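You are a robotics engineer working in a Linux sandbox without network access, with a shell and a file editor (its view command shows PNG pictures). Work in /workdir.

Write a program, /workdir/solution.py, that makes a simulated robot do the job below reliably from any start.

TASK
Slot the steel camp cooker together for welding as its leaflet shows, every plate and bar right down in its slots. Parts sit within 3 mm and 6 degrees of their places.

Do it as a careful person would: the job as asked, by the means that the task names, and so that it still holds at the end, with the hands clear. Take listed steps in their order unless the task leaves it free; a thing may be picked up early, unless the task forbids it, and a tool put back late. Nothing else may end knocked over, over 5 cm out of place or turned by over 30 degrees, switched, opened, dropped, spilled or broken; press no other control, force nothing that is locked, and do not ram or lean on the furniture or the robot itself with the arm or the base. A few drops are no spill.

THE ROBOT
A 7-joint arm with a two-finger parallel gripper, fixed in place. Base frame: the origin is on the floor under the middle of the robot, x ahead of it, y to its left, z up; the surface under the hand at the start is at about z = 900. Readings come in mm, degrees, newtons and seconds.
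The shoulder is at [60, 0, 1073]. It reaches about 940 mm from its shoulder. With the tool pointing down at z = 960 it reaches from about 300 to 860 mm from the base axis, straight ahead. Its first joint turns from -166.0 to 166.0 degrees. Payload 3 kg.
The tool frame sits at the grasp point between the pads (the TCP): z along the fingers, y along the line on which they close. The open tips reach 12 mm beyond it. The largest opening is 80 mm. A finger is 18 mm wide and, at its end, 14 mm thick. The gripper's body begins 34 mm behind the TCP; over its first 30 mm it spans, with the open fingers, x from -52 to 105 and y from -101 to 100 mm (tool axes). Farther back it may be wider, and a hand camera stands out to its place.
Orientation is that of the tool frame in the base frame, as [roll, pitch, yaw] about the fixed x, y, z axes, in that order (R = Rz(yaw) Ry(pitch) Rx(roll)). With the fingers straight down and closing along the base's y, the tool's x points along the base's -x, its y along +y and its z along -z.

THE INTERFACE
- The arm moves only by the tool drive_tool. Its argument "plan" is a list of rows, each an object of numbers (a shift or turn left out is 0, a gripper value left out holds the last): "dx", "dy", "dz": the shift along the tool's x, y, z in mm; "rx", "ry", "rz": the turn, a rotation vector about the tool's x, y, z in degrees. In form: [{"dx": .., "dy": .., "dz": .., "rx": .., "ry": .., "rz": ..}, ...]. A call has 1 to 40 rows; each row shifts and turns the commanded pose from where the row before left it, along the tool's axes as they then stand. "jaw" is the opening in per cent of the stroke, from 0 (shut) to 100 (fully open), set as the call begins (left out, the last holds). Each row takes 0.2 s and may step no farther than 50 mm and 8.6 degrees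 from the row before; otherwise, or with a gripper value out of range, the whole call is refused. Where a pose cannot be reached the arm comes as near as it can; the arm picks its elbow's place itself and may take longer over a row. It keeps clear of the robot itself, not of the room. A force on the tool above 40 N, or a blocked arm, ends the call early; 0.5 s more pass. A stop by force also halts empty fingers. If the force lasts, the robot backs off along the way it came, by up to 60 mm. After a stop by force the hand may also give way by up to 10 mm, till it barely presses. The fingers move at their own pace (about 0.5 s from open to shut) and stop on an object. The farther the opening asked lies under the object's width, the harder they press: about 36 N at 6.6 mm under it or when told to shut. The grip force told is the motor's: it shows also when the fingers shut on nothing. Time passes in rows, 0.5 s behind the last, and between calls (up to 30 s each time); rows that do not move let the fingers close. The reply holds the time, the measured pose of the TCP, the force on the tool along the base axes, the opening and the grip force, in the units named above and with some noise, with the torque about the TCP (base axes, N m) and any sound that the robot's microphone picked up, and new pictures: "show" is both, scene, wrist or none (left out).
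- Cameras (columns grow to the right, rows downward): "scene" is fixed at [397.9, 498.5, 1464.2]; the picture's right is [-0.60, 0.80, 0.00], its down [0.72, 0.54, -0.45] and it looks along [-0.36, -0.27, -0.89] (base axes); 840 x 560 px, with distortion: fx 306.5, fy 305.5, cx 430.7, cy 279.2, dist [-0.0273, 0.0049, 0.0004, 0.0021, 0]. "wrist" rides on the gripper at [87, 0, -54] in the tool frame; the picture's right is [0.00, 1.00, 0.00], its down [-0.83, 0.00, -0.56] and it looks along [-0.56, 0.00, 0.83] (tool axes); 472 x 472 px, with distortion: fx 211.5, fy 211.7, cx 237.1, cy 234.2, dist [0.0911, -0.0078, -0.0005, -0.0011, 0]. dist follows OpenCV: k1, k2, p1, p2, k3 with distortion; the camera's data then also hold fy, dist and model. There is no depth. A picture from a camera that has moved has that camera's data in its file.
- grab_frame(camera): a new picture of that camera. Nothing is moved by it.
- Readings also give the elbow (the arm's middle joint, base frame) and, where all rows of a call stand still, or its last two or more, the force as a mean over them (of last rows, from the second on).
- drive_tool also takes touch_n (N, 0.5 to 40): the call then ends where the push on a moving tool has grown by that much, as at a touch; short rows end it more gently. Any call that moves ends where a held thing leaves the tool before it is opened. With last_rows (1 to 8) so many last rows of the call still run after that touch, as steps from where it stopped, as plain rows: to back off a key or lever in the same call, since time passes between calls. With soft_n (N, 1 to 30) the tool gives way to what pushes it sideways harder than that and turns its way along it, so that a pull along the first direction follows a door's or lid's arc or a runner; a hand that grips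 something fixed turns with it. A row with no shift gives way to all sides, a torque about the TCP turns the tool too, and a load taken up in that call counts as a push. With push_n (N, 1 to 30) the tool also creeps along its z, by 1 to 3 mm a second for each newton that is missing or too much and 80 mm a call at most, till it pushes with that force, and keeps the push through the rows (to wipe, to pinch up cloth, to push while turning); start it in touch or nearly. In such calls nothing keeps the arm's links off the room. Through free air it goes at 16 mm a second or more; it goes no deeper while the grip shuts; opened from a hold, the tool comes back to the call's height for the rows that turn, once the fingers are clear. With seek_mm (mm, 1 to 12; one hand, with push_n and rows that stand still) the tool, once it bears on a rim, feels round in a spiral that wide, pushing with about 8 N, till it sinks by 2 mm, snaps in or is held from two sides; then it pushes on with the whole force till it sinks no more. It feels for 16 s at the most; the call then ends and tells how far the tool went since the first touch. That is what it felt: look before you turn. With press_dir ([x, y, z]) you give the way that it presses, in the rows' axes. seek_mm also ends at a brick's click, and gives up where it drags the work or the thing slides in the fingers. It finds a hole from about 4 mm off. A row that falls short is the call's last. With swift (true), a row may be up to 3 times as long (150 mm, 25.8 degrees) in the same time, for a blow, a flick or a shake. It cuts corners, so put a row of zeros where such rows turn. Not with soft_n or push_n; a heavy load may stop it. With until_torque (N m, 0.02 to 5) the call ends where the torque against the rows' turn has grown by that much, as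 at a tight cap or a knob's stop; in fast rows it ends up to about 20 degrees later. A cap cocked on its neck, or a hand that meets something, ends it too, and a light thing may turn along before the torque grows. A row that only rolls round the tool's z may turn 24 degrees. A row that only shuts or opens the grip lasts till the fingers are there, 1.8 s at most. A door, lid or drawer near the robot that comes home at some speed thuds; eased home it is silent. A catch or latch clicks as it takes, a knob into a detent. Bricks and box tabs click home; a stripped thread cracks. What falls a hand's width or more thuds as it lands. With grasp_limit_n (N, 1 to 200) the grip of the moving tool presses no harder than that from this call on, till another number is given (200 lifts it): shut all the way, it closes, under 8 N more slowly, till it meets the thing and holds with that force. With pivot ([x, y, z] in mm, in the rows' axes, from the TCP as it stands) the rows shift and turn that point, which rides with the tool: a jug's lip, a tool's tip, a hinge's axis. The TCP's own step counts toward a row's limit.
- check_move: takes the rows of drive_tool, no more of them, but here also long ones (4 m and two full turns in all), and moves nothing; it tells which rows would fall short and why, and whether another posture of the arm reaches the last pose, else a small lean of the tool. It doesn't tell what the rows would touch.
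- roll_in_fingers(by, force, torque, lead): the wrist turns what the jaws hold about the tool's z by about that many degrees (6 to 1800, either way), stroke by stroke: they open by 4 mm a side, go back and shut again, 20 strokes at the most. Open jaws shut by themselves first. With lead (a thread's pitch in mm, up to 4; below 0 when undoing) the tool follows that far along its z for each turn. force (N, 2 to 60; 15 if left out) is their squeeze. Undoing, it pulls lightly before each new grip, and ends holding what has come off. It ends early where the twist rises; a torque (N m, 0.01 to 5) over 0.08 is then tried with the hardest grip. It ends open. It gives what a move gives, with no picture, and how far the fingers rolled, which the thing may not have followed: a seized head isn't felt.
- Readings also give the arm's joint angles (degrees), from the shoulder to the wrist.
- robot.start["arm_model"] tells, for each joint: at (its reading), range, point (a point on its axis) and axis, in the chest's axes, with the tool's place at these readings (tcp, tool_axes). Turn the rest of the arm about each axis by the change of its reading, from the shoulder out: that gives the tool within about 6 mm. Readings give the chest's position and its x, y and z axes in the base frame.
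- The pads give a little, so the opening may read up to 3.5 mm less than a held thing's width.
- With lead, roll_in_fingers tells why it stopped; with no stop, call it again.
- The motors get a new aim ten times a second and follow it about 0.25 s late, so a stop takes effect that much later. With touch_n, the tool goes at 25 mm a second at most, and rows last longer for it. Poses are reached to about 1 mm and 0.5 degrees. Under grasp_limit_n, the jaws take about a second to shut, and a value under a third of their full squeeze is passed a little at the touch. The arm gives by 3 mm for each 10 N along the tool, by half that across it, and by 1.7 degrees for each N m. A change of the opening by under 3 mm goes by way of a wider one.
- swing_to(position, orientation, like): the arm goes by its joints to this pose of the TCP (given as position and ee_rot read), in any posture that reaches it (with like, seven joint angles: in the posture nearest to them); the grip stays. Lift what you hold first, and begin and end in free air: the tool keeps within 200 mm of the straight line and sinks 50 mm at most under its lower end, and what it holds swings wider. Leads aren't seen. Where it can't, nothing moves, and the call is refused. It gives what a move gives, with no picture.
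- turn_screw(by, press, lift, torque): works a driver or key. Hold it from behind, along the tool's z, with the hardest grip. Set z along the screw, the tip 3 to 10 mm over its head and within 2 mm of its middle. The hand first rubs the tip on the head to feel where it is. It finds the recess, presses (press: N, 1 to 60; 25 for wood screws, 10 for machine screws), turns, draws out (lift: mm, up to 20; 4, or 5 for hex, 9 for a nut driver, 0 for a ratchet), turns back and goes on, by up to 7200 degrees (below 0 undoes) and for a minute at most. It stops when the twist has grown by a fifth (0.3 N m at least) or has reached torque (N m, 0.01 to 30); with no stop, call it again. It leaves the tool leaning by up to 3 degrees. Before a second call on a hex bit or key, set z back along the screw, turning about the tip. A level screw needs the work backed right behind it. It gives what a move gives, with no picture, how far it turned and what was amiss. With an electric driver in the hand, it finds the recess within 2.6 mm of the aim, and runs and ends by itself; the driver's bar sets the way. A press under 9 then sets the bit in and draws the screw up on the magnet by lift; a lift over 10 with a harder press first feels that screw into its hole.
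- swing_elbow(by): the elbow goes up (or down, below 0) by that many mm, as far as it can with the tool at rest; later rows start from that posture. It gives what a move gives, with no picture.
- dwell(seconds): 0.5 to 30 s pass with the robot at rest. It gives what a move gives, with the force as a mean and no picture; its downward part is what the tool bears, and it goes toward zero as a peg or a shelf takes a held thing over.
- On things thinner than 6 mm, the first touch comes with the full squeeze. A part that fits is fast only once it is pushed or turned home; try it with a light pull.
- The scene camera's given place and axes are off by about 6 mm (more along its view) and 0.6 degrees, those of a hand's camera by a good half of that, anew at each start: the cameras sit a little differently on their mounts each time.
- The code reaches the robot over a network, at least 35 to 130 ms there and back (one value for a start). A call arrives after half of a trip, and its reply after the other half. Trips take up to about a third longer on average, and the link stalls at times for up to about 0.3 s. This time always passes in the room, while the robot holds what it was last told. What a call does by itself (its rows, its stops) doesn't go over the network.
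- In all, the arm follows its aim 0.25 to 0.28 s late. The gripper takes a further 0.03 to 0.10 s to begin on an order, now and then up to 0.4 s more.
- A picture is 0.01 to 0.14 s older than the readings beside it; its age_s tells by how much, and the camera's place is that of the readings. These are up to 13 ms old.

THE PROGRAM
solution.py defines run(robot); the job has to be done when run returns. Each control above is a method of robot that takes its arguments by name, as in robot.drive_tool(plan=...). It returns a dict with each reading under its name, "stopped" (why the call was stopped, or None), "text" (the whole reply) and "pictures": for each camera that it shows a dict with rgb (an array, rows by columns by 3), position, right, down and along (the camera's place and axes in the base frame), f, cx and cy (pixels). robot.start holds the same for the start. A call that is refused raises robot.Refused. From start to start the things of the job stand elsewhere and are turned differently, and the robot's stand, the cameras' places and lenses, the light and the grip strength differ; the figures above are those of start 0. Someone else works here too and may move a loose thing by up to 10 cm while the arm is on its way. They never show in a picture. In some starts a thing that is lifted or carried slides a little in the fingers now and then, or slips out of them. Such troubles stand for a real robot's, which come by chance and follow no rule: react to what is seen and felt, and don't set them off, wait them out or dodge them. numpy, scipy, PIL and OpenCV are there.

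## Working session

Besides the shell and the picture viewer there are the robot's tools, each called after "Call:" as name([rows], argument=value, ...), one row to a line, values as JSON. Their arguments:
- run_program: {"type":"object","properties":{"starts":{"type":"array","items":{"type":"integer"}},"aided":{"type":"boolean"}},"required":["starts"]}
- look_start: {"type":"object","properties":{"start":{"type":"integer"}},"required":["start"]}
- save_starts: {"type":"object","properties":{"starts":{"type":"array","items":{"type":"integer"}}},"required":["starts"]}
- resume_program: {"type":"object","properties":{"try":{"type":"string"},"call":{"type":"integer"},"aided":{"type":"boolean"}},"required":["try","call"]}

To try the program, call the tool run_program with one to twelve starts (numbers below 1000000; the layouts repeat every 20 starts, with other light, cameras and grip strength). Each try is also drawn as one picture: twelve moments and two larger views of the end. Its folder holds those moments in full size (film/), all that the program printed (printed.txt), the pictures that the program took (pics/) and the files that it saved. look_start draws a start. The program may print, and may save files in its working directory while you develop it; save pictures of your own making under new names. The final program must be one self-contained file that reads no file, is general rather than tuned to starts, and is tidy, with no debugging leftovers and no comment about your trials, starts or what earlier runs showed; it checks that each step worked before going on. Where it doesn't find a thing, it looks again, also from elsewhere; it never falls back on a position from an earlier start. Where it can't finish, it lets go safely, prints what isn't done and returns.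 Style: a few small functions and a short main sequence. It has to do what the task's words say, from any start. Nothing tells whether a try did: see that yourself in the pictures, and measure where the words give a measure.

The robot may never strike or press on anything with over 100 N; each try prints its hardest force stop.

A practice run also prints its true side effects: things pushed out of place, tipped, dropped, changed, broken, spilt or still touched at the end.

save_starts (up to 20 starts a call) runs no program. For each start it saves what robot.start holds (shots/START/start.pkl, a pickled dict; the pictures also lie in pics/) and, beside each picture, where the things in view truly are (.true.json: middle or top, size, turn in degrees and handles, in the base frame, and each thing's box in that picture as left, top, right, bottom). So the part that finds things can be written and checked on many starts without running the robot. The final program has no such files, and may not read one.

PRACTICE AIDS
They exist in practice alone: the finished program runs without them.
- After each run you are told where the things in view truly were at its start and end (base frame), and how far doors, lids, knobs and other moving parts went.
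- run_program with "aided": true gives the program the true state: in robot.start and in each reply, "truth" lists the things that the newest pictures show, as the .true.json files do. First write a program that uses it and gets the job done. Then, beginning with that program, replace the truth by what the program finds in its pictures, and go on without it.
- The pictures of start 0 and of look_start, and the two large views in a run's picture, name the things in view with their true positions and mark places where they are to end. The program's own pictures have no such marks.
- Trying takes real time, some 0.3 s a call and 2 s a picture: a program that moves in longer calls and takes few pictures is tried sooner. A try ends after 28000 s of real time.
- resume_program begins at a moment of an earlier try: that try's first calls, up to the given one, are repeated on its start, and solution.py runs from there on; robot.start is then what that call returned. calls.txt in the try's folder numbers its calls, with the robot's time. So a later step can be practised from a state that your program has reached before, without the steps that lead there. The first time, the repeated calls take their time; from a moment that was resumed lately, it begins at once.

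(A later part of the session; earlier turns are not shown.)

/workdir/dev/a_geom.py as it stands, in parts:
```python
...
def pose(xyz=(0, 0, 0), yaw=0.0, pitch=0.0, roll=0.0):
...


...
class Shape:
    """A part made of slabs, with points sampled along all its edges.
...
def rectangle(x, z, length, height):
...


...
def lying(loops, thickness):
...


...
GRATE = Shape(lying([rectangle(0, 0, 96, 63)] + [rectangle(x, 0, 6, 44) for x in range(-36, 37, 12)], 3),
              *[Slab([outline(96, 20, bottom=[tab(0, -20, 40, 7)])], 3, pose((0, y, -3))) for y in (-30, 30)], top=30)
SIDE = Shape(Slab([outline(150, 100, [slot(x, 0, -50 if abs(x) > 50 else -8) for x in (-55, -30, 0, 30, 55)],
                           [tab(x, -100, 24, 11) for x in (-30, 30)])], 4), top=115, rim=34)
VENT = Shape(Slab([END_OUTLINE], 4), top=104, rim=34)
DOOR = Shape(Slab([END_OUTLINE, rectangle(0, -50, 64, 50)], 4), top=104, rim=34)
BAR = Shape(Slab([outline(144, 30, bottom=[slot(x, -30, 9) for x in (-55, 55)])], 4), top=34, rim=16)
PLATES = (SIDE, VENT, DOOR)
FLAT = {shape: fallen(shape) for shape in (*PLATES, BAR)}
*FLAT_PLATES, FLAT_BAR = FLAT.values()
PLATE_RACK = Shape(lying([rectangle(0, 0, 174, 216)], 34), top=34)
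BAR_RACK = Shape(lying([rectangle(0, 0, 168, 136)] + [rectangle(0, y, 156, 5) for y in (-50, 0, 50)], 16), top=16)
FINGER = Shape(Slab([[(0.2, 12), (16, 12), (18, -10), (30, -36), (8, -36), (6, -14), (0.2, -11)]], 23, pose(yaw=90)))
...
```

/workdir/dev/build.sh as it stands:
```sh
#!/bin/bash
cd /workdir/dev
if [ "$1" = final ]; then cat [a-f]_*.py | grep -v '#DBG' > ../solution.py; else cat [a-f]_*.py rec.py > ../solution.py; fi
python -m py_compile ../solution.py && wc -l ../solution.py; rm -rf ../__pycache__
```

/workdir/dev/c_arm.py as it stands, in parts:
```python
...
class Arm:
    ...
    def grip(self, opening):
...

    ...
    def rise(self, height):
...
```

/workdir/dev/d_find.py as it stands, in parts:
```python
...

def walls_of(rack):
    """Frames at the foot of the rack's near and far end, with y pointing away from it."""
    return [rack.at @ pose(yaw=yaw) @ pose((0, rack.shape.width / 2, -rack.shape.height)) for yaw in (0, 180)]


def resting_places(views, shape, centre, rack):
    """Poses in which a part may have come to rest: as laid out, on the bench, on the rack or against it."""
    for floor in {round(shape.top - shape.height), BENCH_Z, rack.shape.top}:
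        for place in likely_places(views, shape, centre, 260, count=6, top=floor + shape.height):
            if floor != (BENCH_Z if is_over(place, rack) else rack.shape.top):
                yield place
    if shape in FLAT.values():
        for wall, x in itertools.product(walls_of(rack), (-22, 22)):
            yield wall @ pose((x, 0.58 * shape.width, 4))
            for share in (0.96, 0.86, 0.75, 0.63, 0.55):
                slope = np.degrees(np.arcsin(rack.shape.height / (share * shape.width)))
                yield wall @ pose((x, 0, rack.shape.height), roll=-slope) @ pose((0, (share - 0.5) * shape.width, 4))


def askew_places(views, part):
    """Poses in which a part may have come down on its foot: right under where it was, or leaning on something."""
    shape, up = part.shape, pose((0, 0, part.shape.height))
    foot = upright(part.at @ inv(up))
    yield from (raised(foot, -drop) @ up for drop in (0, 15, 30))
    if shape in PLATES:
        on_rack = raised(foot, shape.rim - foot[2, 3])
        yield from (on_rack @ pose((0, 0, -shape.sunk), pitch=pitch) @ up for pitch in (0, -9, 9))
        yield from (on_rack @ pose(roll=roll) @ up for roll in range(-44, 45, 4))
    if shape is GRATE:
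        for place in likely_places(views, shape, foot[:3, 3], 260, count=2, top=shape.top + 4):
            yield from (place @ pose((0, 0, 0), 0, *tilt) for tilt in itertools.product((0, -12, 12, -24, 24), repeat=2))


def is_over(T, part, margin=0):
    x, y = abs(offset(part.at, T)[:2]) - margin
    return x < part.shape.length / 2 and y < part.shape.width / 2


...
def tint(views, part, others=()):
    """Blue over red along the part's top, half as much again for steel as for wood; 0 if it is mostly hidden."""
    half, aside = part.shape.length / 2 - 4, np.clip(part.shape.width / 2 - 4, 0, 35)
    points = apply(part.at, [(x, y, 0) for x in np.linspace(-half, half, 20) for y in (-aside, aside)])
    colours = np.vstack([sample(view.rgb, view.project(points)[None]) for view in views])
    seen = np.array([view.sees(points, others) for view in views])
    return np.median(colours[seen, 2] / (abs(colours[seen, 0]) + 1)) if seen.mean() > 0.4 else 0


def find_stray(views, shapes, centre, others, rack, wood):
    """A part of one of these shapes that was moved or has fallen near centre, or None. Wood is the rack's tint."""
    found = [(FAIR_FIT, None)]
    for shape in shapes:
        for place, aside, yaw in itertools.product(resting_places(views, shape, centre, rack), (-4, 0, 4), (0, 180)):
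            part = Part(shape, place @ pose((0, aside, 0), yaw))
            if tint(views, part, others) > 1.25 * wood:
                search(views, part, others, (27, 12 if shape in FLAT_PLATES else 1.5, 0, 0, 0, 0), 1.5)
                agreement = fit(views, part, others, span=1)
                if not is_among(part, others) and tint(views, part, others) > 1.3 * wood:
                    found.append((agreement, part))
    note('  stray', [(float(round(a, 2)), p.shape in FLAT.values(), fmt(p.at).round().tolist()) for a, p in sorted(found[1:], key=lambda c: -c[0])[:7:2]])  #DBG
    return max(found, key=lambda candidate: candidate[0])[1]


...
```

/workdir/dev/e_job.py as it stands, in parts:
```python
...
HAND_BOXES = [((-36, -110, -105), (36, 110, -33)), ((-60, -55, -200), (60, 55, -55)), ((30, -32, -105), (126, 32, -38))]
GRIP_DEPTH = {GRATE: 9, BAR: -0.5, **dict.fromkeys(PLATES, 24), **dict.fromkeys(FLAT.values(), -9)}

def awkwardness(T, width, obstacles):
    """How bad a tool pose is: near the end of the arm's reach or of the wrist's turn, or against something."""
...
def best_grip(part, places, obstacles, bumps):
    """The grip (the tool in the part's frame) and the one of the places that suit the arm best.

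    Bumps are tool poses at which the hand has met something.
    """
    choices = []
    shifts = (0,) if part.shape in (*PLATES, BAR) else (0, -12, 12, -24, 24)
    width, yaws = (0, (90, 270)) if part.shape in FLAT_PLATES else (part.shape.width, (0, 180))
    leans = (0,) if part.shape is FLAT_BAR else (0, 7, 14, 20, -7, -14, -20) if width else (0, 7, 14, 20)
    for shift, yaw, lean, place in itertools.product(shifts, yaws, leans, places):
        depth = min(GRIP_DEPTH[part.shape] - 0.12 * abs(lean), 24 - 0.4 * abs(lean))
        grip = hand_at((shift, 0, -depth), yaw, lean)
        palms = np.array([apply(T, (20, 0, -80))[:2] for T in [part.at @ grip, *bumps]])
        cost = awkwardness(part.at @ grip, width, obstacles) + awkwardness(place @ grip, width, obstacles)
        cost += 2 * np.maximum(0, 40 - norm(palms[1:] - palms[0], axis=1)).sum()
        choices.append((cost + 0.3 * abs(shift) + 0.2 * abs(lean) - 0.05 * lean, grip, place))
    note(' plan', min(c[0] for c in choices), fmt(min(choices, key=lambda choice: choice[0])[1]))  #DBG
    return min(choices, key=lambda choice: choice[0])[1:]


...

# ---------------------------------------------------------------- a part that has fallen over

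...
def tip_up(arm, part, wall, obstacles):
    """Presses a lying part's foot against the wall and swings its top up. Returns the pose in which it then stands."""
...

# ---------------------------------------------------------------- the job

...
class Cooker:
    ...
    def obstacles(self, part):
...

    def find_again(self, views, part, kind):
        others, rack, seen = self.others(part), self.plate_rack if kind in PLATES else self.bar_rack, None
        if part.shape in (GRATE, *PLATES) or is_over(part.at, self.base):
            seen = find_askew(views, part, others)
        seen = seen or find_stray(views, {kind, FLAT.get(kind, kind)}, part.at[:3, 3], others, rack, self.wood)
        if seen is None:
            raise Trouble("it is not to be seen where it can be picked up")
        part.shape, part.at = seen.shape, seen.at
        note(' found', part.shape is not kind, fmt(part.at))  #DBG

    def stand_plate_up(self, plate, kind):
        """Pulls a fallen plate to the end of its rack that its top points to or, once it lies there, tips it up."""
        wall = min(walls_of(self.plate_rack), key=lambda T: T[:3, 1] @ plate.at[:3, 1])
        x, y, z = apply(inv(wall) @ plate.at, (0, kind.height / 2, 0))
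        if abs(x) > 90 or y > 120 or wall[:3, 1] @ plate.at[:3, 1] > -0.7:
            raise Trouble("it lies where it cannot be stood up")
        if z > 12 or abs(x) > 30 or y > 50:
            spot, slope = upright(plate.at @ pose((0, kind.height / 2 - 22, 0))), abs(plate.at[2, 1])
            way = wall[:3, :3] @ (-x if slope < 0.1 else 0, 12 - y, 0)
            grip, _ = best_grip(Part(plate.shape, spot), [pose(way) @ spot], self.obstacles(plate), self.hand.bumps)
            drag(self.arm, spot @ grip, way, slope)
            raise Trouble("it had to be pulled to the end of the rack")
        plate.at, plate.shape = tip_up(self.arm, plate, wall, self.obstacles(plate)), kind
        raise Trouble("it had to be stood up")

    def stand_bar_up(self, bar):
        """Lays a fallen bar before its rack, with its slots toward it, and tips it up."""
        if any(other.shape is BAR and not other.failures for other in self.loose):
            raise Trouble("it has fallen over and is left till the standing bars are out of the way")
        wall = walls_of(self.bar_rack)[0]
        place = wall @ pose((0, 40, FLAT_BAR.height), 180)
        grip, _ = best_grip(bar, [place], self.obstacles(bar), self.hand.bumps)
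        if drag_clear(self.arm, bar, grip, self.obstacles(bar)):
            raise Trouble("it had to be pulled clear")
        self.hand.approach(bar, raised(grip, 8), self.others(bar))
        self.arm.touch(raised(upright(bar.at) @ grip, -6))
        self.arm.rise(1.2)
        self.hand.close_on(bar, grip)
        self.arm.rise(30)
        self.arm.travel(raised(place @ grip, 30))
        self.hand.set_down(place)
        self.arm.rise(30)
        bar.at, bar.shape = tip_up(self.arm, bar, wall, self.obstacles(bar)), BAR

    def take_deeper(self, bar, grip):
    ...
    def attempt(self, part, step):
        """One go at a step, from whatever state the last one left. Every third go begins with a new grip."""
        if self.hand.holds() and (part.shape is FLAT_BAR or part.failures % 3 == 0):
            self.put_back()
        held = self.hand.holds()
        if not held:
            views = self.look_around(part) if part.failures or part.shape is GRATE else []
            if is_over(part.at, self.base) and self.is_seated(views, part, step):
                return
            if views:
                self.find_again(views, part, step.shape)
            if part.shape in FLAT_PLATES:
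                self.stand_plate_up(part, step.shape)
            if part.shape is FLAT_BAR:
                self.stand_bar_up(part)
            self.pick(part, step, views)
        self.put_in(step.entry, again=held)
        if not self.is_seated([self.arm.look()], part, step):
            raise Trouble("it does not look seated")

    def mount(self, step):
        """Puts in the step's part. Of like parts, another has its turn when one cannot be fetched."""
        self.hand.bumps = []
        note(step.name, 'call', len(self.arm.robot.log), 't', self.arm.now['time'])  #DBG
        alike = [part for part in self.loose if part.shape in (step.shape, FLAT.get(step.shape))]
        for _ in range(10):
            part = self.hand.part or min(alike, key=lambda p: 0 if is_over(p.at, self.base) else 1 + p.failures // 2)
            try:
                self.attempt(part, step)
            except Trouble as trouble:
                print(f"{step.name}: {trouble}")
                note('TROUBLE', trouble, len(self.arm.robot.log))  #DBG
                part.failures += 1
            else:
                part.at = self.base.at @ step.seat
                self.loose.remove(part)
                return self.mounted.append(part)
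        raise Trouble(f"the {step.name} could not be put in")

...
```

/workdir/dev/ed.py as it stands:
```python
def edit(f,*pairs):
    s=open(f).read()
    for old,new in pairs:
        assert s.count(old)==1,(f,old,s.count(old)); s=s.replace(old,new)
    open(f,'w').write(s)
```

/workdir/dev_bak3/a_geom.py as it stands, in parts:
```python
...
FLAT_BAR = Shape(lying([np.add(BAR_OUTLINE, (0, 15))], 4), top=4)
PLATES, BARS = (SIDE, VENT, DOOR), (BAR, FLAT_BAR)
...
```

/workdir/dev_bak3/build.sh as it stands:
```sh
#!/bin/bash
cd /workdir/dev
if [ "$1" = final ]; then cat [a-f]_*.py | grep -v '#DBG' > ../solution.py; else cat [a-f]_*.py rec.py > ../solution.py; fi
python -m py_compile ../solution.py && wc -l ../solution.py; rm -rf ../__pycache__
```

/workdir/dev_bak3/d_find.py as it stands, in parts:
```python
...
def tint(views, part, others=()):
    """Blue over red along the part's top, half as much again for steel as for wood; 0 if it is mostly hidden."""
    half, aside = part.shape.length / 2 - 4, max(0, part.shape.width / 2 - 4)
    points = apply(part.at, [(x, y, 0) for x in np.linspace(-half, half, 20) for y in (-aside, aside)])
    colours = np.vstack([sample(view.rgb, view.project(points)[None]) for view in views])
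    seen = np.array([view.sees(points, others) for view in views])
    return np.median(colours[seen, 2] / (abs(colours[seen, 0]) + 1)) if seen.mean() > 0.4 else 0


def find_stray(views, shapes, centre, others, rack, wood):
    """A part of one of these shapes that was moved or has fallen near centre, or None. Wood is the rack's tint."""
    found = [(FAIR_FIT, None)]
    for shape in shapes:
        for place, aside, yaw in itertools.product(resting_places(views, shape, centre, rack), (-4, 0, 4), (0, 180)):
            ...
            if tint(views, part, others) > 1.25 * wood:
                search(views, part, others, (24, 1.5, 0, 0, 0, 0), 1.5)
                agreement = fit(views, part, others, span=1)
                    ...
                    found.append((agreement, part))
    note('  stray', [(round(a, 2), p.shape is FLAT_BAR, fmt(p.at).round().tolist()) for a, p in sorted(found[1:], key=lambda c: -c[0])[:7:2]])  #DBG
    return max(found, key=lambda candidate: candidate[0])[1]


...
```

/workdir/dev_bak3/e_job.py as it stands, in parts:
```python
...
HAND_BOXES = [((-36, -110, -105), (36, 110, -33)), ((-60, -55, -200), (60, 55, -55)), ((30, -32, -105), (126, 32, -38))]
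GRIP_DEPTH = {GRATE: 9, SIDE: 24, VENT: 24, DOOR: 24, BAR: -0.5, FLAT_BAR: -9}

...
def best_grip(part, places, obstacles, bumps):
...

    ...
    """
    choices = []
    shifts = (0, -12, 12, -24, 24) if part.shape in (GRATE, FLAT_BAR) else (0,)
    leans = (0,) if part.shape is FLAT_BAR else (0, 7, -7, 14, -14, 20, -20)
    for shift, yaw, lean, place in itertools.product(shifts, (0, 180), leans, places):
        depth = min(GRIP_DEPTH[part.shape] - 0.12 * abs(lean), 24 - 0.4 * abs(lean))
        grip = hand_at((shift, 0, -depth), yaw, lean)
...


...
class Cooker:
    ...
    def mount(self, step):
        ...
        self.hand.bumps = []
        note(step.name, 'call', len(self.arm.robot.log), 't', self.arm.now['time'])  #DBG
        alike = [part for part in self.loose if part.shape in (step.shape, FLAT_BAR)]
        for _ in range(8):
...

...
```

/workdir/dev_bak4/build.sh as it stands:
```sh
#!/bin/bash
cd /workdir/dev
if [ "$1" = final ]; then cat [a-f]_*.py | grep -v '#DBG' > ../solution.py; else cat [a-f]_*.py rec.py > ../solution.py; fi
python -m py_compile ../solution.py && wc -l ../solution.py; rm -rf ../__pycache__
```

```bash
cd /workdir/dev; sed -n 195,230p ../dev_bak3/e_job.py; sed -n 275,303p ../dev_bak3/e_job.py; sed -n 384,399p ../dev_bak3/e_job.py
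```

```text
# ---------------------------------------------------------------- a bar that has fallen over

def fingertips_on(arm, spot, drop):
    """Sets the shut fingers down on what lies at most drop under the tool pose spot."""
    arm.grip(0)
    arm.travel(raised(spot, BENCH_Z + 150 - spot[2, 3]))
    if not (arm.steer(spot, pace=3.5, touch_n=5) and arm.touch(raised(spot, -drop))):
        raise Trouble("the fingertips did not get to it")


def drag_clear(arm, bar, grip, obstacles):
    """If the bar leans or lies too near to something, pulls it away under the fingertips. Returns whether it did."""
    level, slope = upright(bar.at), abs(bar.at[2, 1])
    x, y, z = apply(inv(level), obstacles).T
    near = y[(abs(x - grip[0, 3]) < 16) & (abs(y) < 42) & (z > 3 - 15 * slope)]
    if len(near) == 0:
        return False
    away = -np.sign(near.sum())
    fingertips_on(arm, level @ pose((0, away * max(0, 17 - abs(near).min()), 22)) @ grip, 35)
    pressed = raised(arm.aim, -2.5)
    pulled = pose(35 * away * level[:3, 1] - (0, 0, 25 * slope)) @ pressed
    arm.drive(pressed, pulled, pace=2, touch_n=20)
    note(' dragged', arm.load)  #DBG
    return True


def tip_up(arm, wall, grip):
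    """Rolls a bar that lies before the wall (at y > 0 in its frame) up onto its edge, against the wall."""
    fingertips_on(arm, wall @ pose((0, 85, 12)) @ grip, 16)
    arm.drive(raised(arm.aim, 0.8))
    if not arm.touch(pose(-47 * wall[:3, 1]) @ arm.tool) or offset(wall, arm.tool)[1] > 50:
        raise Trouble("it could not be pushed up to the rack")
    note(' pushed', offset(wall, arm.tool))  #DBG
    arc = [(0, 28.5 * np.cos(a) + 2 * np.sin(a) - 30, 27.5 * np.sin(a)) for a in np.radians(np.arange(0, 91, 10))]
    arm.drive(*[pose(wall[:3, :3] @ shift) @ arm.aim for shift in arc], pace=1.5, touch_n=25)

    def find_again(self, views, part):
        others, shapes, seen = self.others(part), BARS if part.shape in BARS else [part.shape], None
        if shapes is not BARS or is_over(part.at, self.base):
            seen = find_askew(views, part, others)
        seen = seen or find_stray(views, shapes, part.at[:3, 3], others, self.rack, self.wood)
        if seen is None:
            raise Trouble("it is not to be seen where it can be picked up")
        part.shape, part.at = seen.shape, seen.at
        note(' found', part.shape is FLAT_BAR, fmt(part.at))  #DBG

    def stand_up(self, bar):
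        """Lays a fallen bar before the rack, with its slots toward it, and tips it up."""
        wall = self.rack.at @ pose((0, BAR_RACK.width / 2, -BAR_RACK.height))
        place = wall @ pose((0, 40, FLAT_BAR.height), 180)
        grip, _ = best_grip(bar, [place], self.obstacles(bar), self.hand.bumps)
        if drag_clear(self.arm, bar, grip, self.obstacles(bar)):
            raise Trouble("it had to be pulled clear")
        self.hand.approach(bar, raised(grip, 8), self.others(bar))
        self.arm.touch(raised(upright(bar.at) @ grip, -6))
        self.arm.rise(1.2)
        self.hand.close_on(bar, grip)
        self.arm.rise(30)
        self.arm.travel(raised(place @ grip, 30))
        self.hand.set_down(place)
        self.arm.rise(30)
        tip_up(self.arm, wall, pose(yaw=180) @ pose((-grip[0, 3], 0, 0)) @ grip)
        self.arm.rise(30)
        bar.shape, bar.at = BAR, wall @ pose((0, BAR.width / 2, BAR.height))

            self.put_back()
        held = self.hand.holds()
        if not held:
            views = self.look_around(part) if part.failures or part.shape is GRATE else []
            if is_over(part.at, self.base) and self.is_seated(views, part, step):
                return
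            if views:
                self.find_again(views, part)
            if part.shape is FLAT_BAR:
                if any(other.shape is BAR and not other.failures for other in self.loose):
                    raise Trouble("it has fallen over and is left till the standing bars are out of the way")
                self.stand_up(part)
            self.pick(part, step, views)
        self.put_in(step.entry, again=held)
        if not self.is_seated([self.arm.look()], part, step):
            raise Trouble("it does not look seated")
```

```bash
cd /workdir/dev; python - <<'EOF'
from ed import edit
old=open('../dev_bak3/e_job.py').read(); s=open('e_job.py').read()
a=old.index('# ---------------------------------------------------------------- a bar that has fallen'); b=old.index('# ---------------------------------------------------------------- the job')
c=s.index('# ---------------------------------------------------------------- a part that has fallen'); d=s.index('# ---------------------------------------------------------------- the job')
s=s[:c]+old[a:b]+s[d:]
c=s.index('    def stand_plate_up'); d=s.index('    def stand_bar_up')
s=s[:c]+s[d:]
open('e_job.py','w').write(s)
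edit('e_job.py',
("GRIP_DEPTH = {GRATE: 9, BAR: -0.5, **dict.fromkeys(PLATES, 24), **dict.fromkeys(FLAT.values(), -9)}","GRIP_DEPTH = {GRATE: 9, SIDE: 24, VENT: 24, DOOR: 24, BAR: -0.5, FLAT_BAR: -9}"),
("""    shifts = (0,) if part.shape in (*PLATES, BAR) else (0, -12, 12, -24, 24)
    width, yaws = (0, (90, 270)) if part.shape in FLAT_PLATES else (part.shape.width, (0, 180))
    leans = (0,) if part.shape is FLAT_BAR else (0, 7, 14, 20, -7, -14, -20) if width else (0, 7, 14, 20)
    for shift, yaw, lean, place in itertools.product(shifts, yaws, leans, places):
""","""    shifts = (0, -12, 12, -24, 24) if part.shape in (GRATE, FLAT_BAR) else (0,)
    leans = (0,) if part.shape is FLAT_BAR else (0, 7, -7, 14, -14, 20, -20)
    for shift, yaw, lean, place in itertools.product(shifts, (0, 180), leans, places):
"""),
("        cost = awkwardness(part.at @ grip, width, obstacles) + awkwardness(place @ grip, width, obstacles)\n","        cost = sum(awkwardness(at @ grip, part.shape.width, obstacles) for at in (part.at, place))\n"),
("""    def find_again(self, views, part, kind):
        others, rack, seen = self.others(part), self.plate_rack if kind in PLATES else self.bar_rack, None
        if part.shape in (GRATE, *PLATES) or is_over(part.at, self.base):
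""","""    def find_again(self, views, part):
        others, shapes, seen = self.others(part), BARS if part.shape in BARS else [part.shape], None
        if shapes is not BARS or is_over(part.at, self.base):
"""),
("find_stray(views, {kind, FLAT.get(kind, kind)}, part.at[:3, 3], others, rack, self.wood)","find_stray(views, shapes, part.at[:3, 3], others, self.bar_rack, self.wood)"),
("def stand_bar_up","def stand_up"),("self.stand_bar_up","self.stand_up"),
("        wall = walls_of(self.bar_rack)[0]\n","        wall = self.bar_rack.at @ pose((0, BAR_RACK.width / 2, -BAR_RACK.height))\n"),
("        bar.at, bar.shape = tip_up(self.arm, bar, wall, self.obstacles(bar)), BAR\n","""        tip_up(self.arm, wall, pose(yaw=180) @ pose((-grip[0, 3], 0, 0)) @ grip)
        self.arm.rise(30)
        bar.shape, bar.at = BAR, wall @ pose((0, BAR.width / 2, BAR.height))
"""),
("""                self.find_again(views, part, step.shape)
            if part.shape in FLAT_PLATES:
                self.stand_plate_up(part, step.shape)
""","""                self.find_again(views, part)
"""),
("(step.shape, FLAT.get(step.shape))]","(step.shape, FLAT_BAR)]"))
g=open('../dev_bak3/a_geom.py').read()
g=g.replace("BAR_RACK = Shape(","PLATE_RACK = Shape(lying([rectangle(0, 0, 174, 216)], 34), top=34)\nBAR_RACK = Shape(")
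open('a_geom.py','w').write(g)
old=open('../dev_bak3/d_find.py').read(); s=open('d_find.py').read()
a=old.index('def resting_places'); b=old.index('def is_over')
c=s.index('def walls_of'); d=s.index('def askew_places')
s=s[:c]+old[a:b]+s[d:]
open('d_find.py','w').write(s)
edit('d_find.py',
("(27, 12 if shape in FLAT_PLATES else 1.5, 0, 0, 0, 0)","(24, 1.5, 0, 0, 0, 0)"),
("p.shape in FLAT.values()","p.shape is FLAT_BAR"),
("np.clip(part.shape.width / 2 - 4, 0, 35)","max(0, part.shape.width / 2 - 4)"))
EOF
./build.sh; for f in a_geom b_vis c_arm d_find e_job; do diff ../dev_bak3/$f.py $f.py | grep '^>' | cut -c1-150; done
```

```text
1150 ../solution.py
> PLATE_RACK = Shape(lying([rectangle(0, 0, 174, 216)], 34), top=34)
>         except self.robot.Refused:
>                 return self.drive(goal)
> SURE_FIT, GOOD_FIT, FAIR_FIT = 0.85, 0.58, 0.48
> def rack_under(parts, shape):
>     """The rack in which this row of parts stands."""
>     x, y, _ = np.mean([part.at[:3, 3] for part in parts], axis=0)
>     across = sum(facing_robot(part.at, (0, 1, 0))[:3, 1] for part in parts)
>     return Part(shape, pose((x, y, shape.top), heading(across) - 90))
> 
> 
> def askew_places(views, part):
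>     """Poses in which a part may have come down on its foot: right under where it was, or leaning on something."""
>     shape, up = part.shape, pose((0, 0, part.shape.height))
>     foot = upright(part.at @ inv(up))
>     yield from (raised(foot, -drop) @ up for drop in (0, 15, 30))
>     if shape in PLATES:
>         on_rack = raised(foot, shape.rim - foot[2, 3])
>         yield from (on_rack @ pose((0, 0, -shape.sunk), pitch=pitch) @ up for pitch in (0, -9, 9))
>         yield from (on_rack @ pose(roll=roll) @ up for roll in range(-44, 45, 4))
>     if shape is GRATE:
>         for place in likely_places(views, shape, foot[:3, 3], 260, count=2, top=shape.top + 4):
>             yield from (place @ pose((0, 0, 0), 0, *tilt) for tilt in itertools.product((0, -12, 12, -24, 24), repeat=2))
> 
> 
>                for other in others if other.shape not in (BASE, BAR_RACK, PLATE_RACK))
>     note('  stray', [(float(round(a, 2)), p.shape is FLAT_BAR, fmt(p.at).round().tolist()) for a, p in sorted(found[1:], key=lambda c: -c[0])[:7:2]]
>     """The part, standing or leaning near where it was let go; None if it isn't there."""
>     found = [(GOOD_FIT, None)]
>     for place in askew_places(views, part):
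>         seen = Part(part.shape, place)
>         if seen.at[2, 3] > part.shape.top - 12 and not is_among(seen, others):
>             if agreement > SURE_FIT:
>                 break
> def awkwardness(T, width, obstacles):
>     local, fingers = apply(inv(T), obstacles), ((-13, -25 - width / 2, -33), (13, 25 + width / 2, 12))
>     hits = sum(((local > low) & (local < high)).all(1).sum() for low, high in [fingers, *HAND_BOXES])
>         cost = sum(awkwardness(at @ grip, part.shape.width, obstacles) for at in (part.at, place))
>         self.base = self.bar_rack = self.plate_rack = self.wood = self.seat = None
>         self.bar_rack = rack_under([part for part in self.loose if part.shape is BAR], BAR_RACK)
>         self.plate_rack = rack_under([part for part in self.loose if part.shape in PLATES], PLATE_RACK)
>         self.wood = tint(views, self.bar_rack)
>         note('racks', fmt(self.bar_rack.at), fmt(self.plate_rack.at), self.wood)  #DBG
>         return [p for p in [self.base, self.bar_rack, self.plate_rack, *self.loose, *self.mounted] if p is not part]
>         seen = seen or find_stray(views, shapes, part.at[:3, 3], others, self.bar_rack, self.wood)
>         note(' found', part.shape is not kind, fmt(part.at))  #DBG
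>         """Lays a fallen bar before its rack, with its slots toward it, and tips it up."""
>         if any(other.shape is BAR and not other.failures for other in self.loose):
>             raise Trouble("it has fallen over and is left till the standing bars are out of the way")
>         wall = self.bar_rack.at @ pose((0, BAR_RACK.width / 2, -BAR_RACK.height))
>         rack = self.bar_rack
>         _, y, z = offset(rack.at, bar.at)[:3]
>         if z < 25 and is_over(bar.at, rack, 25):
>             taken = np.array([200] + [offset(rack.at, other.at)[1] for other in self.loose if other is not bar])
>             self.hand.set_down(pose(rack.at[:3, :3] @ (0, free - y, BAR.height - z)) @ bar.at)
>         lean = 0 if part.shape is GRATE else roll_of(part.at)
>         for _ in range(10):
```

Call:
run_program(starts=[28,48,50,61,62,63,64,65,66,67], aided=true)

```text
start 28: the program crashed; ended at 94 s after 55 calls; force stops 0; side effects: none; picture: runs/037_start28/film.png
truly, at the start (base frame, mm): cooker base middle [524.0, 536.0, 913.0], turned 41.0 degrees; fire grate middle [413.0, 431.0, 915.0], turned 50.0 degrees; side plate middle [302.0, 585.0, 960.0], turned -45.0 degrees; side plate middle [344.0, 627.0, 960.0], turned -45.0 degrees; door plate middle [387.0, 670.0, 954.0], turned -45.0 degrees; vent plate middle [429.0, 712.0, 954.0], turned -45.0 degrees; pot bar middle [638.0, 369.0, 919.0], turned -45.0 degrees; pot bar middle [673.0, 404.0, 919.0], turned -45.0 degrees; pot bar middle [709.0, 440.0, 919.0], turned -45.0 degrees
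truly, at the end (base frame, mm): cooker base middle [524.0, 536.0, 913.0], turned 41.0 degrees; fire grate middle [413.0, 431.0, 915.0], turned 50.0 degrees; side plate middle [302.0, 585.0, 960.0], turned -45.0 degrees; side plate middle [344.0, 627.0, 960.0], turned -45.0 degrees; door plate middle [387.0, 670.0, 954.0], turned -45.0 degrees; vent plate middle [429.0, 712.0, 954.0], turned -45.0 degrees; pot bar middle [638.0, 369.0, 919.0], turned -45.0 degrees; pot bar middle [673.0, 404.0, 919.0], turned -45.0 degrees; pot bar middle [709.0, 440.0, 919.0], turned -45.0 degrees; cooker leaflet middle [770.0, 777.0, 1220.0], turned -45.0 degrees
Traceback (most recent call last):
  File "solution.py", line 1115, in run
    cooker.mount(step)
    ~~~~~~~~~~~~^^^^^^
  File "solution.py", line 1084, in mount
    self.attempt(part, step)
    ~~~~~~~~~~~~^^^^^^^^^^^^
  File "solution.py", line 1068, in attempt
    self.find_again(views, part)
    ~~~~~~~~~~~~~~~^^^^^^^^^^^^^
  File "solution.py", line 957, in find_again
    note(' found', part.shape is not kind, fmt(part.at))  #DBG
                                     ^^^^
NameError: name 'kind' is not defined

start 48: the program crashed; ended at 98 s after 55 calls; force stops 0; side effects: none; picture: runs/037_start48/film.png
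truly, at the start (base frame, mm): cooker base middle [524.0, 536.0, 913.0], turned 41.0 degrees; fire grate middle [414.0, 431.0, 915.0], turned 50.0 degrees; side plate middle [302.0, 585.0, 960.0], turned -45.0 degrees; side plate middle [344.0, 627.0, 960.0], turned -45.0 degrees; door plate middle [387.0, 670.0, 954.0], turned -45.0 degrees; vent plate middle [429.0, 712.0, 954.0], turned -45.0 degrees; pot bar middle [638.0, 369.0, 919.0], turned -45.0 degrees; pot bar middle [673.0, 404.0, 919.0], turned -45.0 degrees; pot bar middle [709.0, 440.0, 919.0], turned -45.0 degrees
truly, at the end (base frame, mm): cooker base middle [524.0, 536.0, 913.0], turned 41.0 degrees; fire grate middle [414.0, 431.0, 915.0], turned 50.0 degrees; side plate middle [302.0, 585.0, 960.0], turned -45.0 degrees; side plate middle [344.0, 627.0, 960.0], turned -45.0 degrees; door plate middle [387.0, 670.0, 954.0], turned -45.0 degrees; vent plate middle [429.0, 712.0, 954.0], turned -45.0 degrees; pot bar middle [638.0, 369.0, 919.0], turned -45.0 degrees; pot bar middle [673.0, 404.0, 919.0], turned -45.0 degrees; pot bar middle [709.0, 440.0, 919.0], turned -45.0 degrees; cooker leaflet middle [770.0, 777.0, 1220.0], turned -45.0 degrees; knurled lock nut middle [797.0, 238.0, 1021.0], turned -45.0 degrees; new grinding disc middle [797.0, 238.0, 1011.0], turned -45.0 degrees
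Traceback (most recent call last):
  File "solution.py", line 1115, in run
    cooker.mount(step)
    ~~~~~~~~~~~~^^^^^^
  File "solution.py", line 1084, in mount
    self.attempt(part, step)
    ~~~~~~~~~~~~^^^^^^^^^^^^
  File "solution.py", line 1068, in attempt
    self.find_again(views, part)
    ~~~~~~~~~~~~~~~^^^^^^^^^^^^^
  File "solution.py", line 957, in find_again
    note(' found', part.shape is not kind, fmt(part.at))  #DBG
                                     ^^^^
NameError: name 'kind' is not defined

start 50: the program crashed; ended at 92 s after 55 calls; force stops 0; side effects: none; picture: runs/037_start50/film.png
truly, at the start (base frame, mm): cooker base middle [404.0, 325.0, 913.0], turned -37.0 degrees; fire grate middle [538.0, 76.0, 915.0], turned 93.0 degrees; side plate middle [231.0, 443.0, 960.0], turned -45.0 degrees; side plate middle [274.0, 486.0, 960.0], turned -45.0 degrees; door plate middle [316.0, 528.0, 954.0], turned -45.0 degrees; vent plate middle [359.0, 571.0, 954.0], turned -45.0 degrees; pot bar middle [567.0, 228.0, 919.0], turned -45.0 degrees; pot bar middle [603.0, 263.0, 919.0], turned -45.0 degrees; pot bar middle [638.0, 298.0, 919.0], turned -45.0 degrees
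truly, at the end (base frame, mm): cooker base middle [404.0, 325.0, 913.0], turned -37.0 degrees; fire grate middle [538.0, 76.0, 915.0], turned 93.0 degrees; side plate middle [231.0, 443.0, 960.0], turned -45.0 degrees; side plate middle [274.0, 486.0, 960.0], turned -45.0 degrees; door plate middle [316.0, 528.0, 954.0], turned -45.0 degrees; vent plate middle [359.0, 571.0, 954.0], turned -45.0 degrees; pot bar middle [567.0, 228.0, 919.0], turned -45.0 degrees; pot bar middle [603.0, 263.0, 919.0], turned -45.0 degrees; pot bar middle [638.0, 298.0, 919.0], turned -45.0 degrees; knurled lock nut middle [726.0, 97.0, 1021.0], turned -45.0 degrees; new grinding disc middle [726.0, 97.0, 1011.0], turned -45.0 degrees; burnt brush block middle [638.0, 8.0, 914.0], turned -45.0 degrees; clogged dust filter middle [680.0, -34.0, 914.0], turned -45.0 degrees
Traceback (most recent call last):
  File "solution.py", line 1115, in run
    cooker.mount(step)
    ~~~~~~~~~~~~^^^^^^
  File "solution.py", line 1084, in mount
    self.attempt(part, step)
    ~~~~~~~~~~~~^^^^^^^^^^^^
  File "solution.py", line 1068, in attempt
    self.find_again(views, part)
    ~~~~~~~~~~~~~~~^^^^^^^^^^^^^
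  File "solution.py", line 957, in find_again
    note(' found', part.shape is not kind, fmt(part.at))  #DBG
                                     ^^^^
NameError: name 'kind' is not defined

start 61: the program crashed; ended at 93 s after 55 calls; force stops 0; side effects: none; picture: runs/037_start61/film.png
truly, at the start (base frame, mm): cooker base middle [396.0, 414.0, 913.0], turned 53.0 degrees; fire grate middle [641.0, 188.0, 915.0], turned 121.0 degrees; side plate middle [267.0, 549.0, 960.0], turned -45.0 degrees; side plate middle [309.0, 592.0, 960.0], turned -45.0 degrees; door plate middle [351.0, 634.0, 954.0], turned -45.0 degrees; vent plate middle [394.0, 677.0, 954.0], turned -45.0 degrees; pot bar middle [602.0, 334.0, 919.0], turned -45.0 degrees; pot bar middle [638.0, 369.0, 919.0], turned -45.0 degrees; pot bar middle [673.0, 404.0, 919.0], turned -45.0 degrees
truly, at the end (base frame, mm): cooker base middle [396.0, 414.0, 913.0], turned 53.0 degrees; fire grate middle [641.0, 188.0, 915.0], turned 121.0 degrees; side plate middle [267.0, 549.0, 960.0], turned -45.0 degrees; side plate middle [309.0, 592.0, 960.0], turned -45.0 degrees; door plate middle [351.0, 634.0, 954.0], turned -45.0 degrees; vent plate middle [394.0, 677.0, 954.0], turned -45.0 degrees; pot bar middle [602.0, 334.0, 919.0], turned -45.0 degrees; pot bar middle [638.0, 369.0, 919.0], turned -45.0 degrees; pot bar middle [673.0, 404.0, 919.0], turned -45.0 degrees; knurled lock nut middle [762.0, 203.0, 1021.0], turned -45.0 degrees; new grinding disc middle [762.0, 203.0, 1011.0], turned -45.0 degrees; burnt brush block middle [673.0, 115.0, 914.0], turned -45.0 degrees; clogged dust filter middle [716.0, 72.0, 914.0], turned -45.0 degrees; cover knob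 middle [905.0, 59.0, 1002.0], turned -45.0 degrees; service cover middle [905.0, 59.0, 982.0], turned -45.0 degrees
Traceback (most recent call last):
  File "solution.py", line 1115, in run
    cooker.mount(step)
    ~~~~~~~~~~~~^^^^^^
  File "solution.py", line 1084, in mount
    self.attempt(part, step)
    ~~~~~~~~~~~~^^^^^^^^^^^^
  File "solution.py", line 1068, in attempt
    self.find_again(views, part)
    ~~~~~~~~~~~~~~~^^^^^^^^^^^^^
  File "solution.py", line 957, in find_again
    note(' found', part.shape is not kind, fmt(part.at))  #DBG
                                     ^^^^
NameError: name 'kind' is not defined

start 62: the program crashed; ended at 93 s after 55 calls; force stops 0; side effects: none; picture: runs/037_start62/film.png
truly, at the start (base frame, mm): cooker base middle [425.0, 438.0, 913.0], turned -137.0 degrees; fire grate middle [369.0, 170.0, 915.0], turned -3.0 degrees; side plate middle [161.0, 443.0, 960.0], turned -45.0 degrees; side plate middle [203.0, 486.0, 960.0], turned -45.0 degrees; door plate middle [245.0, 528.0, 954.0], turned -45.0 degrees; vent plate middle [288.0, 571.0, 954.0], turned -45.0 degrees; pot bar middle [496.0, 228.0, 919.0], turned -45.0 degrees; pot bar middle [532.0, 263.0, 919.0], turned -45.0 degrees; pot bar middle [567.0, 298.0, 919.0], turned -45.0 degrees; cooker leaflet middle [628.0, 635.0, 1220.0], turned -45.0 degrees
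truly, at the end (base frame, mm): cooker base middle [425.0, 438.0, 913.0], turned -137.0 degrees; fire grate middle [369.0, 170.0, 915.0], turned -3.0 degrees; side plate middle [161.0, 443.0, 960.0], turned -45.0 degrees; side plate middle [203.0, 486.0, 960.0], turned -45.0 degrees; door plate middle [245.0, 528.0, 954.0], turned -45.0 degrees; vent plate middle [288.0, 571.0, 954.0], turned -45.0 degrees; pot bar middle [496.0, 228.0, 919.0], turned -45.0 degrees; pot bar middle [532.0, 263.0, 919.0], turned -45.0 degrees; pot bar middle [567.0, 298.0, 919.0], turned -45.0 degrees; knurled lock nut middle [656.0, 97.0, 1021.0], turned -45.0 degrees; new grinding disc middle [656.0, 97.0, 1011.0], turned -45.0 degrees; burnt brush block middle [567.0, 8.0, 914.0], turned -45.0 degrees; clogged dust filter middle [610.0, -34.0, 914.0], turned -45.0 degrees; left workbench drawer middle [436.0, 265.0, 778.0], slid to 0.0 (shut 0.0, open 415.0)
truly, parts that move: left workbench drawer slides from 0 (shut) to 415 (open) mm: 0 at the start, 0 to 0 on the way, 0 at the end
Traceback (most recent call last):
  File "solution.py", line 1115, in run
    cooker.mount(step)
    ~~~~~~~~~~~~^^^^^^
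  File "solution.py", line 1084, in mount
    self.attempt(part, step)
    ~~~~~~~~~~~~^^^^^^^^^^^^
  File "solution.py", line 1068, in attempt
    self.find_again(views, part)
    ~~~~~~~~~~~~~~~^^^^^^^^^^^^^
  File "solution.py", line 957, in find_again
    note(' found', part.shape is not kind, fmt(part.at))  #DBG
                                     ^^^^
NameError: name 'kind' is not defined

start 63: the program crashed; ended at 91 s after 55 calls; force stops 0; side effects: none; picture: runs/037_start63/film.png
truly, at the start (base frame, mm): cooker base middle [430.0, 418.0, 913.0], turned -47.0 degrees; fire grate middle [457.0, 192.0, 915.0], turned 102.0 degrees; side plate middle [196.0, 479.0, 960.0], turned -45.0 degrees; side plate middle [238.0, 521.0, 960.0], turned -45.0 degrees; door plate middle [281.0, 564.0, 954.0], turned -45.0 degrees; vent plate middle [323.0, 606.0, 954.0], turned -45.0 degrees; pot bar middle [532.0, 263.0, 919.0], turned -45.0 degrees; pot bar middle [567.0, 298.0, 919.0], turned -45.0 degrees; pot bar middle [602.0, 334.0, 919.0], turned -45.0 degrees
truly, at the end (base frame, mm): cooker base middle [430.0, 418.0, 913.0], turned -47.0 degrees; fire grate middle [457.0, 192.0, 915.0], turned 102.0 degrees; side plate middle [196.0, 479.0, 960.0], turned -45.0 degrees; side plate middle [238.0, 521.0, 960.0], turned -45.0 degrees; door plate middle [281.0, 564.0, 954.0], turned -45.0 degrees; vent plate middle [323.0, 606.0, 954.0], turned -45.0 degrees; pot bar middle [532.0, 263.0, 919.0], turned -45.0 degrees; pot bar middle [567.0, 298.0, 919.0], turned -45.0 degrees; pot bar middle [602.0, 334.0, 919.0], turned -45.0 degrees; knurled lock nut middle [691.0, 132.0, 1021.0], turned -45.0 degrees; new grinding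 disc middle [691.0, 132.0, 1011.0], turned -45.0 degrees; burnt brush block middle [602.0, 44.0, 914.0], turned -45.0 degrees; clogged dust filter middle [645.0, 1.0, 914.0], turned -45.0 degrees; cover knob middle [834.0, -11.0, 1002.0], turned -45.0 degrees; ear defenders middle [721.0, 509.0, 941.0], turned 45.0 degrees; service cover middle [834.0, -11.0, 982.0], turned -45.0 degrees
Traceback (most recent call last):
  File "solution.py", line 1115, in run
    cooker.mount(step)
    ~~~~~~~~~~~~^^^^^^
  File "solution.py", line 1084, in mount
    self.attempt(part, step)
    ~~~~~~~~~~~~^^^^^^^^^^^^
  File "solution.py", line 1068, in attempt
    self.find_again(views, part)
    ~~~~~~~~~~~~~~~^^^^^^^^^^^^^
  File "solution.py", line 957, in find_again
    note(' found', part.shape is not kind, fmt(part.at))  #DBG
                                     ^^^^
NameError: name 'kind' is not defined

start 64: the program crashed; ended at 92 s after 55 calls; force stops 0; side effects: none; picture: runs/037_start64/film.png
truly, at the start (base frame, mm): cooker base middle [500.0, 440.0, 913.0], turned 50.0 degrees; fire grate middle [370.0, 218.0, 915.0], turned 65.0 degrees; side plate middle [231.0, 443.0, 960.0], turned -45.0 degrees; side plate middle [274.0, 486.0, 960.0], turned -45.0 degrees; door plate middle [316.0, 528.0, 954.0], turned -45.0 degrees; vent plate middle [359.0, 571.0, 954.0], turned -45.0 degrees; pot bar middle [567.0, 228.0, 919.0], turned -45.0 degrees; pot bar middle [603.0, 263.0, 919.0], turned -45.0 degrees; pot bar middle [638.0, 298.0, 919.0], turned -45.0 degrees
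truly, at the end (base frame, mm): cooker base middle [500.0, 440.0, 913.0], turned 50.0 degrees; fire grate middle [370.0, 218.0, 915.0], turned 65.0 degrees; side plate middle [231.0, 443.0, 960.0], turned -45.0 degrees; side plate middle [274.0, 486.0, 960.0], turned -45.0 degrees; door plate middle [316.0, 528.0, 954.0], turned -45.0 degrees; vent plate middle [359.0, 571.0, 954.0], turned -45.0 degrees; pot bar middle [567.0, 228.0, 919.0], turned -45.0 degrees; pot bar middle [603.0, 263.0, 919.0], turned -45.0 degrees; pot bar middle [638.0, 298.0, 919.0], turned -45.0 degrees; knurled lock nut middle [726.0, 97.0, 1021.0], turned -45.0 degrees; new grinding disc middle [726.0, 97.0, 1011.0], turned -45.0 degrees; burnt brush block middle [638.0, 8.0, 914.0], turned -45.0 degrees
Traceback (most recent call last):
  File "solution.py", line 1115, in run
    cooker.mount(step)
    ~~~~~~~~~~~~^^^^^^
  File "solution.py", line 1084, in mount
    self.attempt(part, step)
    ~~~~~~~~~~~~^^^^^^^^^^^^
  File "solution.py", line 1068, in attempt
    self.find_again(views, part)
    ~~~~~~~~~~~~~~~^^^^^^^^^^^^^
  File "solution.py", line 957, in find_again
    note(' found', part.shape is not kind, fmt(part.at))  #DBG
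                                     ^^^^
NameError: name 'kind' is not defined

start 65: the program crashed; ended at 96 s after 55 calls; force stops 0; side effects: none; picture: runs/037_start65/film.png
truly, at the start (base frame, mm): cooker base middle [550.0, 486.0, 913.0], turned -125.0 degrees; fire grate middle [556.0, 226.0, 915.0], turned -139.0 degrees; side plate middle [302.0, 514.0, 960.0], turned -45.0 degrees; side plate middle [344.0, 556.0, 960.0], turned -45.0 degrees; door plate middle [387.0, 599.0, 954.0], turned -45.0 degrees; vent plate middle [429.0, 641.0, 954.0], turned -45.0 degrees; pot bar middle [638.0, 298.0, 919.0], turned -45.0 degrees; pot bar middle [673.0, 334.0, 919.0], turned -45.0 degrees; pot bar middle [709.0, 369.0, 919.0], turned -45.0 degrees
truly, at the end (base frame, mm): cooker base middle [550.0, 486.0, 913.0], turned -125.0 degrees; fire grate middle [556.0, 226.0, 915.0], turned -139.0 degrees; side plate middle [302.0, 514.0, 960.0], turned -45.0 degrees; side plate middle [344.0, 556.0, 960.0], turned -45.0 degrees; door plate middle [387.0, 599.0, 954.0], turned -45.0 degrees; vent plate middle [429.0, 641.0, 954.0], turned -45.0 degrees; pot bar middle [638.0, 298.0, 919.0], turned -45.0 degrees; pot bar middle [673.0, 334.0, 919.0], turned -45.0 degrees; pot bar middle [709.0, 369.0, 919.0], turned -45.0 degrees; knurled lock nut middle [797.0, 168.0, 1021.0], turned -45.0 degrees; new grinding disc middle [797.0, 168.0, 1011.0], turned -45.0 degrees; burnt brush block middle [709.0, 79.0, 914.0], turned -45.0 degrees; clogged dust filter middle [751.0, 37.0, 914.0], turned -45.0 degrees; ear defenders middle [827.0, 544.0, 941.0], turned 45.0 degrees
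Traceback (most recent call last):
  File "solution.py", line 1115, in run
    cooker.mount(step)
    ~~~~~~~~~~~~^^^^^^
  File "solution.py", line 1084, in mount
    self.attempt(part, step)
    ~~~~~~~~~~~~^^^^^^^^^^^^
  File "solution.py", line 1068, in attempt
    self.find_again(views, part)
    ~~~~~~~~~~~~~~~^^^^^^^^^^^^^
  File "solution.py", line 957, in find_again
    note(' found', part.shape is not kind, fmt(part.at))  #DBG
                                     ^^^^
NameError: name 'kind' is not defined

start 66: the program crashed; ended at 95 s after 55 calls; force stops 0; side effects: none; picture: runs/037_start66/film.png
truly, at the start (base frame, mm): cooker base middle [564.0, 498.0, 913.0], turned -40.0 degrees; fire grate middle [663.0, 194.0, 915.0], turned 174.0 degrees; side plate middle [337.0, 549.0, 960.0], turned -45.0 degrees; side plate middle [380.0, 592.0, 960.0], turned -45.0 degrees; door plate middle [422.0, 634.0, 954.0], turned -45.0 degrees; vent plate middle [465.0, 677.0, 954.0], turned -45.0 degrees; pot bar middle [673.0, 334.0, 919.0], turned -45.0 degrees; pot bar middle [709.0, 369.0, 919.0], turned -45.0 degrees; pot bar middle [744.0, 404.0, 919.0], turned -45.0 degrees
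truly, at the end (base frame, mm): cooker base middle [564.0, 498.0, 913.0], turned -40.0 degrees; fire grate middle [663.0, 194.0, 915.0], turned 174.0 degrees; side plate middle [337.0, 549.0, 960.0], turned -45.0 degrees; side plate middle [380.0, 592.0, 960.0], turned -45.0 degrees; door plate middle [422.0, 634.0, 954.0], turned -45.0 degrees; vent plate middle [465.0, 677.0, 954.0], turned -45.0 degrees; pot bar middle [673.0, 334.0, 919.0], turned -45.0 degrees; pot bar middle [709.0, 369.0, 919.0], turned -45.0 degrees; pot bar middle [744.0, 404.0, 919.0], turned -45.0 degrees; knurled lock nut middle [832.0, 203.0, 1021.0], turned -45.0 degrees; new grinding disc middle [832.0, 203.0, 1011.0], turned -45.0 degrees; burnt brush block middle [744.0, 114.0, 914.0], turned -45.0 degrees; clogged dust filter middle [786.0, 72.0, 914.0], turned -45.0 degrees; cover knob middle [976.0, 59.0, 1002.0], turned -45.0 degrees; service cover middle [976.0, 59.0, 982.0], turned -45.0 degrees
Traceback (most recent call last):
  File "solution.py", line 1115, in run
    cooker.mount(step)
    ~~~~~~~~~~~~^^^^^^
  File "solution.py", line 1084, in mount
    self.attempt(part, step)
    ~~~~~~~~~~~~^^^^^^^^^^^^
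  File "solution.py", line 1068, in attempt
    self.find_again(views, part)
    ~~~~~~~~~~~~~~~^^^^^^^^^^^^^
  File "solution.py", line 957, in find_again
    note(' found', part.shape is not kind, fmt(part.at))  #DBG
                                     ^^^^
NameError: name 'kind' is not defined

start 67: the program crashed; ended at 90 s after 55 calls; force stops 0; side effects: none; picture: runs/037_start67/film.png
truly, at the start (base frame, mm): cooker base middle [433.0, 373.0, 913.0], turned -52.0 degrees; fire grate middle [447.0, 150.0, 915.0], turned -36.0 degrees; side plate middle [231.0, 443.0, 960.0], turned -45.0 degrees; side plate middle [274.0, 486.0, 960.0], turned -45.0 degrees; door plate middle [316.0, 528.0, 954.0], turned -45.0 degrees; vent plate middle [359.0, 571.0, 954.0], turned -45.0 degrees; pot bar middle [567.0, 228.0, 919.0], turned -45.0 degrees; pot bar middle [603.0, 263.0, 919.0], turned -45.0 degrees; pot bar middle [638.0, 298.0, 919.0], turned -45.0 degrees
truly, at the end (base frame, mm): cooker base middle [433.0, 373.0, 913.0], turned -52.0 degrees; fire grate middle [447.0, 150.0, 915.0], turned -36.0 degrees; side plate middle [231.0, 443.0, 960.0], turned -45.0 degrees; side plate middle [274.0, 486.0, 960.0], turned -45.0 degrees; door plate middle [316.0, 528.0, 954.0], turned -45.0 degrees; vent plate middle [359.0, 571.0, 954.0], turned -45.0 degrees; pot bar middle [567.0, 228.0, 919.0], turned -45.0 degrees; pot bar middle [603.0, 263.0, 919.0], turned -45.0 degrees; pot bar middle [638.0, 298.0, 919.0], turned -45.0 degrees; knurled lock nut middle [726.0, 97.0, 1021.0], turned -45.0 degrees; new grinding disc middle [726.0, 97.0, 1011.0], turned -45.0 degrees; burnt brush block middle [638.0, 8.0, 914.0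], turned -45.0 degrees; clogged dust filter middle [680.0, -34.0, 914.0], turned -45.0 degrees
Traceback (most recent call last):
  File "solution.py", line 1115, in run
    cooker.mount(step)
    ~~~~~~~~~~~~^^^^^^
  File "solution.py", line 1084, in mount
    self.attempt(part, step)
    ~~~~~~~~~~~~^^^^^^^^^^^^
  File "solution.py", line 1068, in attempt
    self.find_again(views, part)
    ~~~~~~~~~~~~~~~^^^^^^^^^^^^^
  File "solution.py", line 957, in find_again
    note(' found', part.shape is not kind, fmt(part.at))  #DBG
                                     ^^^^
NameError: name 'kind' is not defined
```

```bash
cd /workdir/dev; sed -i 's/part.shape is not kind/part.shape is FLAT_BAR/' e_job.py; cat > lint.py <<'EOF'
import dis,builtins,ast,re,types
src=open('/workdir/solution.py').read(); code=compile(src,'s','exec'); ns={}; exec(code,ns)
def walk(c):
    yield c
    for k in c.co_consts:
        if isinstance(k,types.CodeType): yield from walk(k)
for c in walk(code):
    for i in dis.get_instructions(c):
        if i.opname=='LOAD_GLOBAL' and i.argval not in ns and not hasattr(builtins,i.argval): print('UNDEFINED',i.argval,c.co_name)
tree=ast.parse(src)
attrs={n.attr for n in ast.walk(tree) if isinstance(n,ast.Attribute) and isinstance(n.ctx,ast.Store)}|{n.name for n in ast.walk(tree) if isinstance(n,ast.FunctionDef)}
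for n in ast.walk(tree):
    if isinstance(n,ast.Attribute) and ast.unparse(n.value) in('self','arm','self.arm','self.hand','hand') and n.attr not in attrs: print('NO ATTR',n.attr,n.lineno)
for name in attrs|{k for k in ns if not k.startswith('__')}:
    if len(re.findall(r'\b'+name+r'\b',src))<2 and not name.startswith('__'): print('unused',name)
for f in ast.walk(tree):
    if isinstance(f,ast.FunctionDef):
        st={n.id for n in ast.walk(f) if isinstance(n,ast.Name) and isinstance(n.ctx,ast.Store)}|{a.arg for a in f.args.args}
        ld={n.id for n in ast.walk(f) if isinstance(n,ast.Name) and isinstance(n.ctx,ast.Load)}
        if st-ld-{'_','self','s'}: print('unused local',f.name,st-ld)
EOF
echo "python lint.py" >> build.sh; ./build.sh final; ./build.sh
```

```text
1090 ../solution.py
1150 ../solution.py
unused true_parts
```

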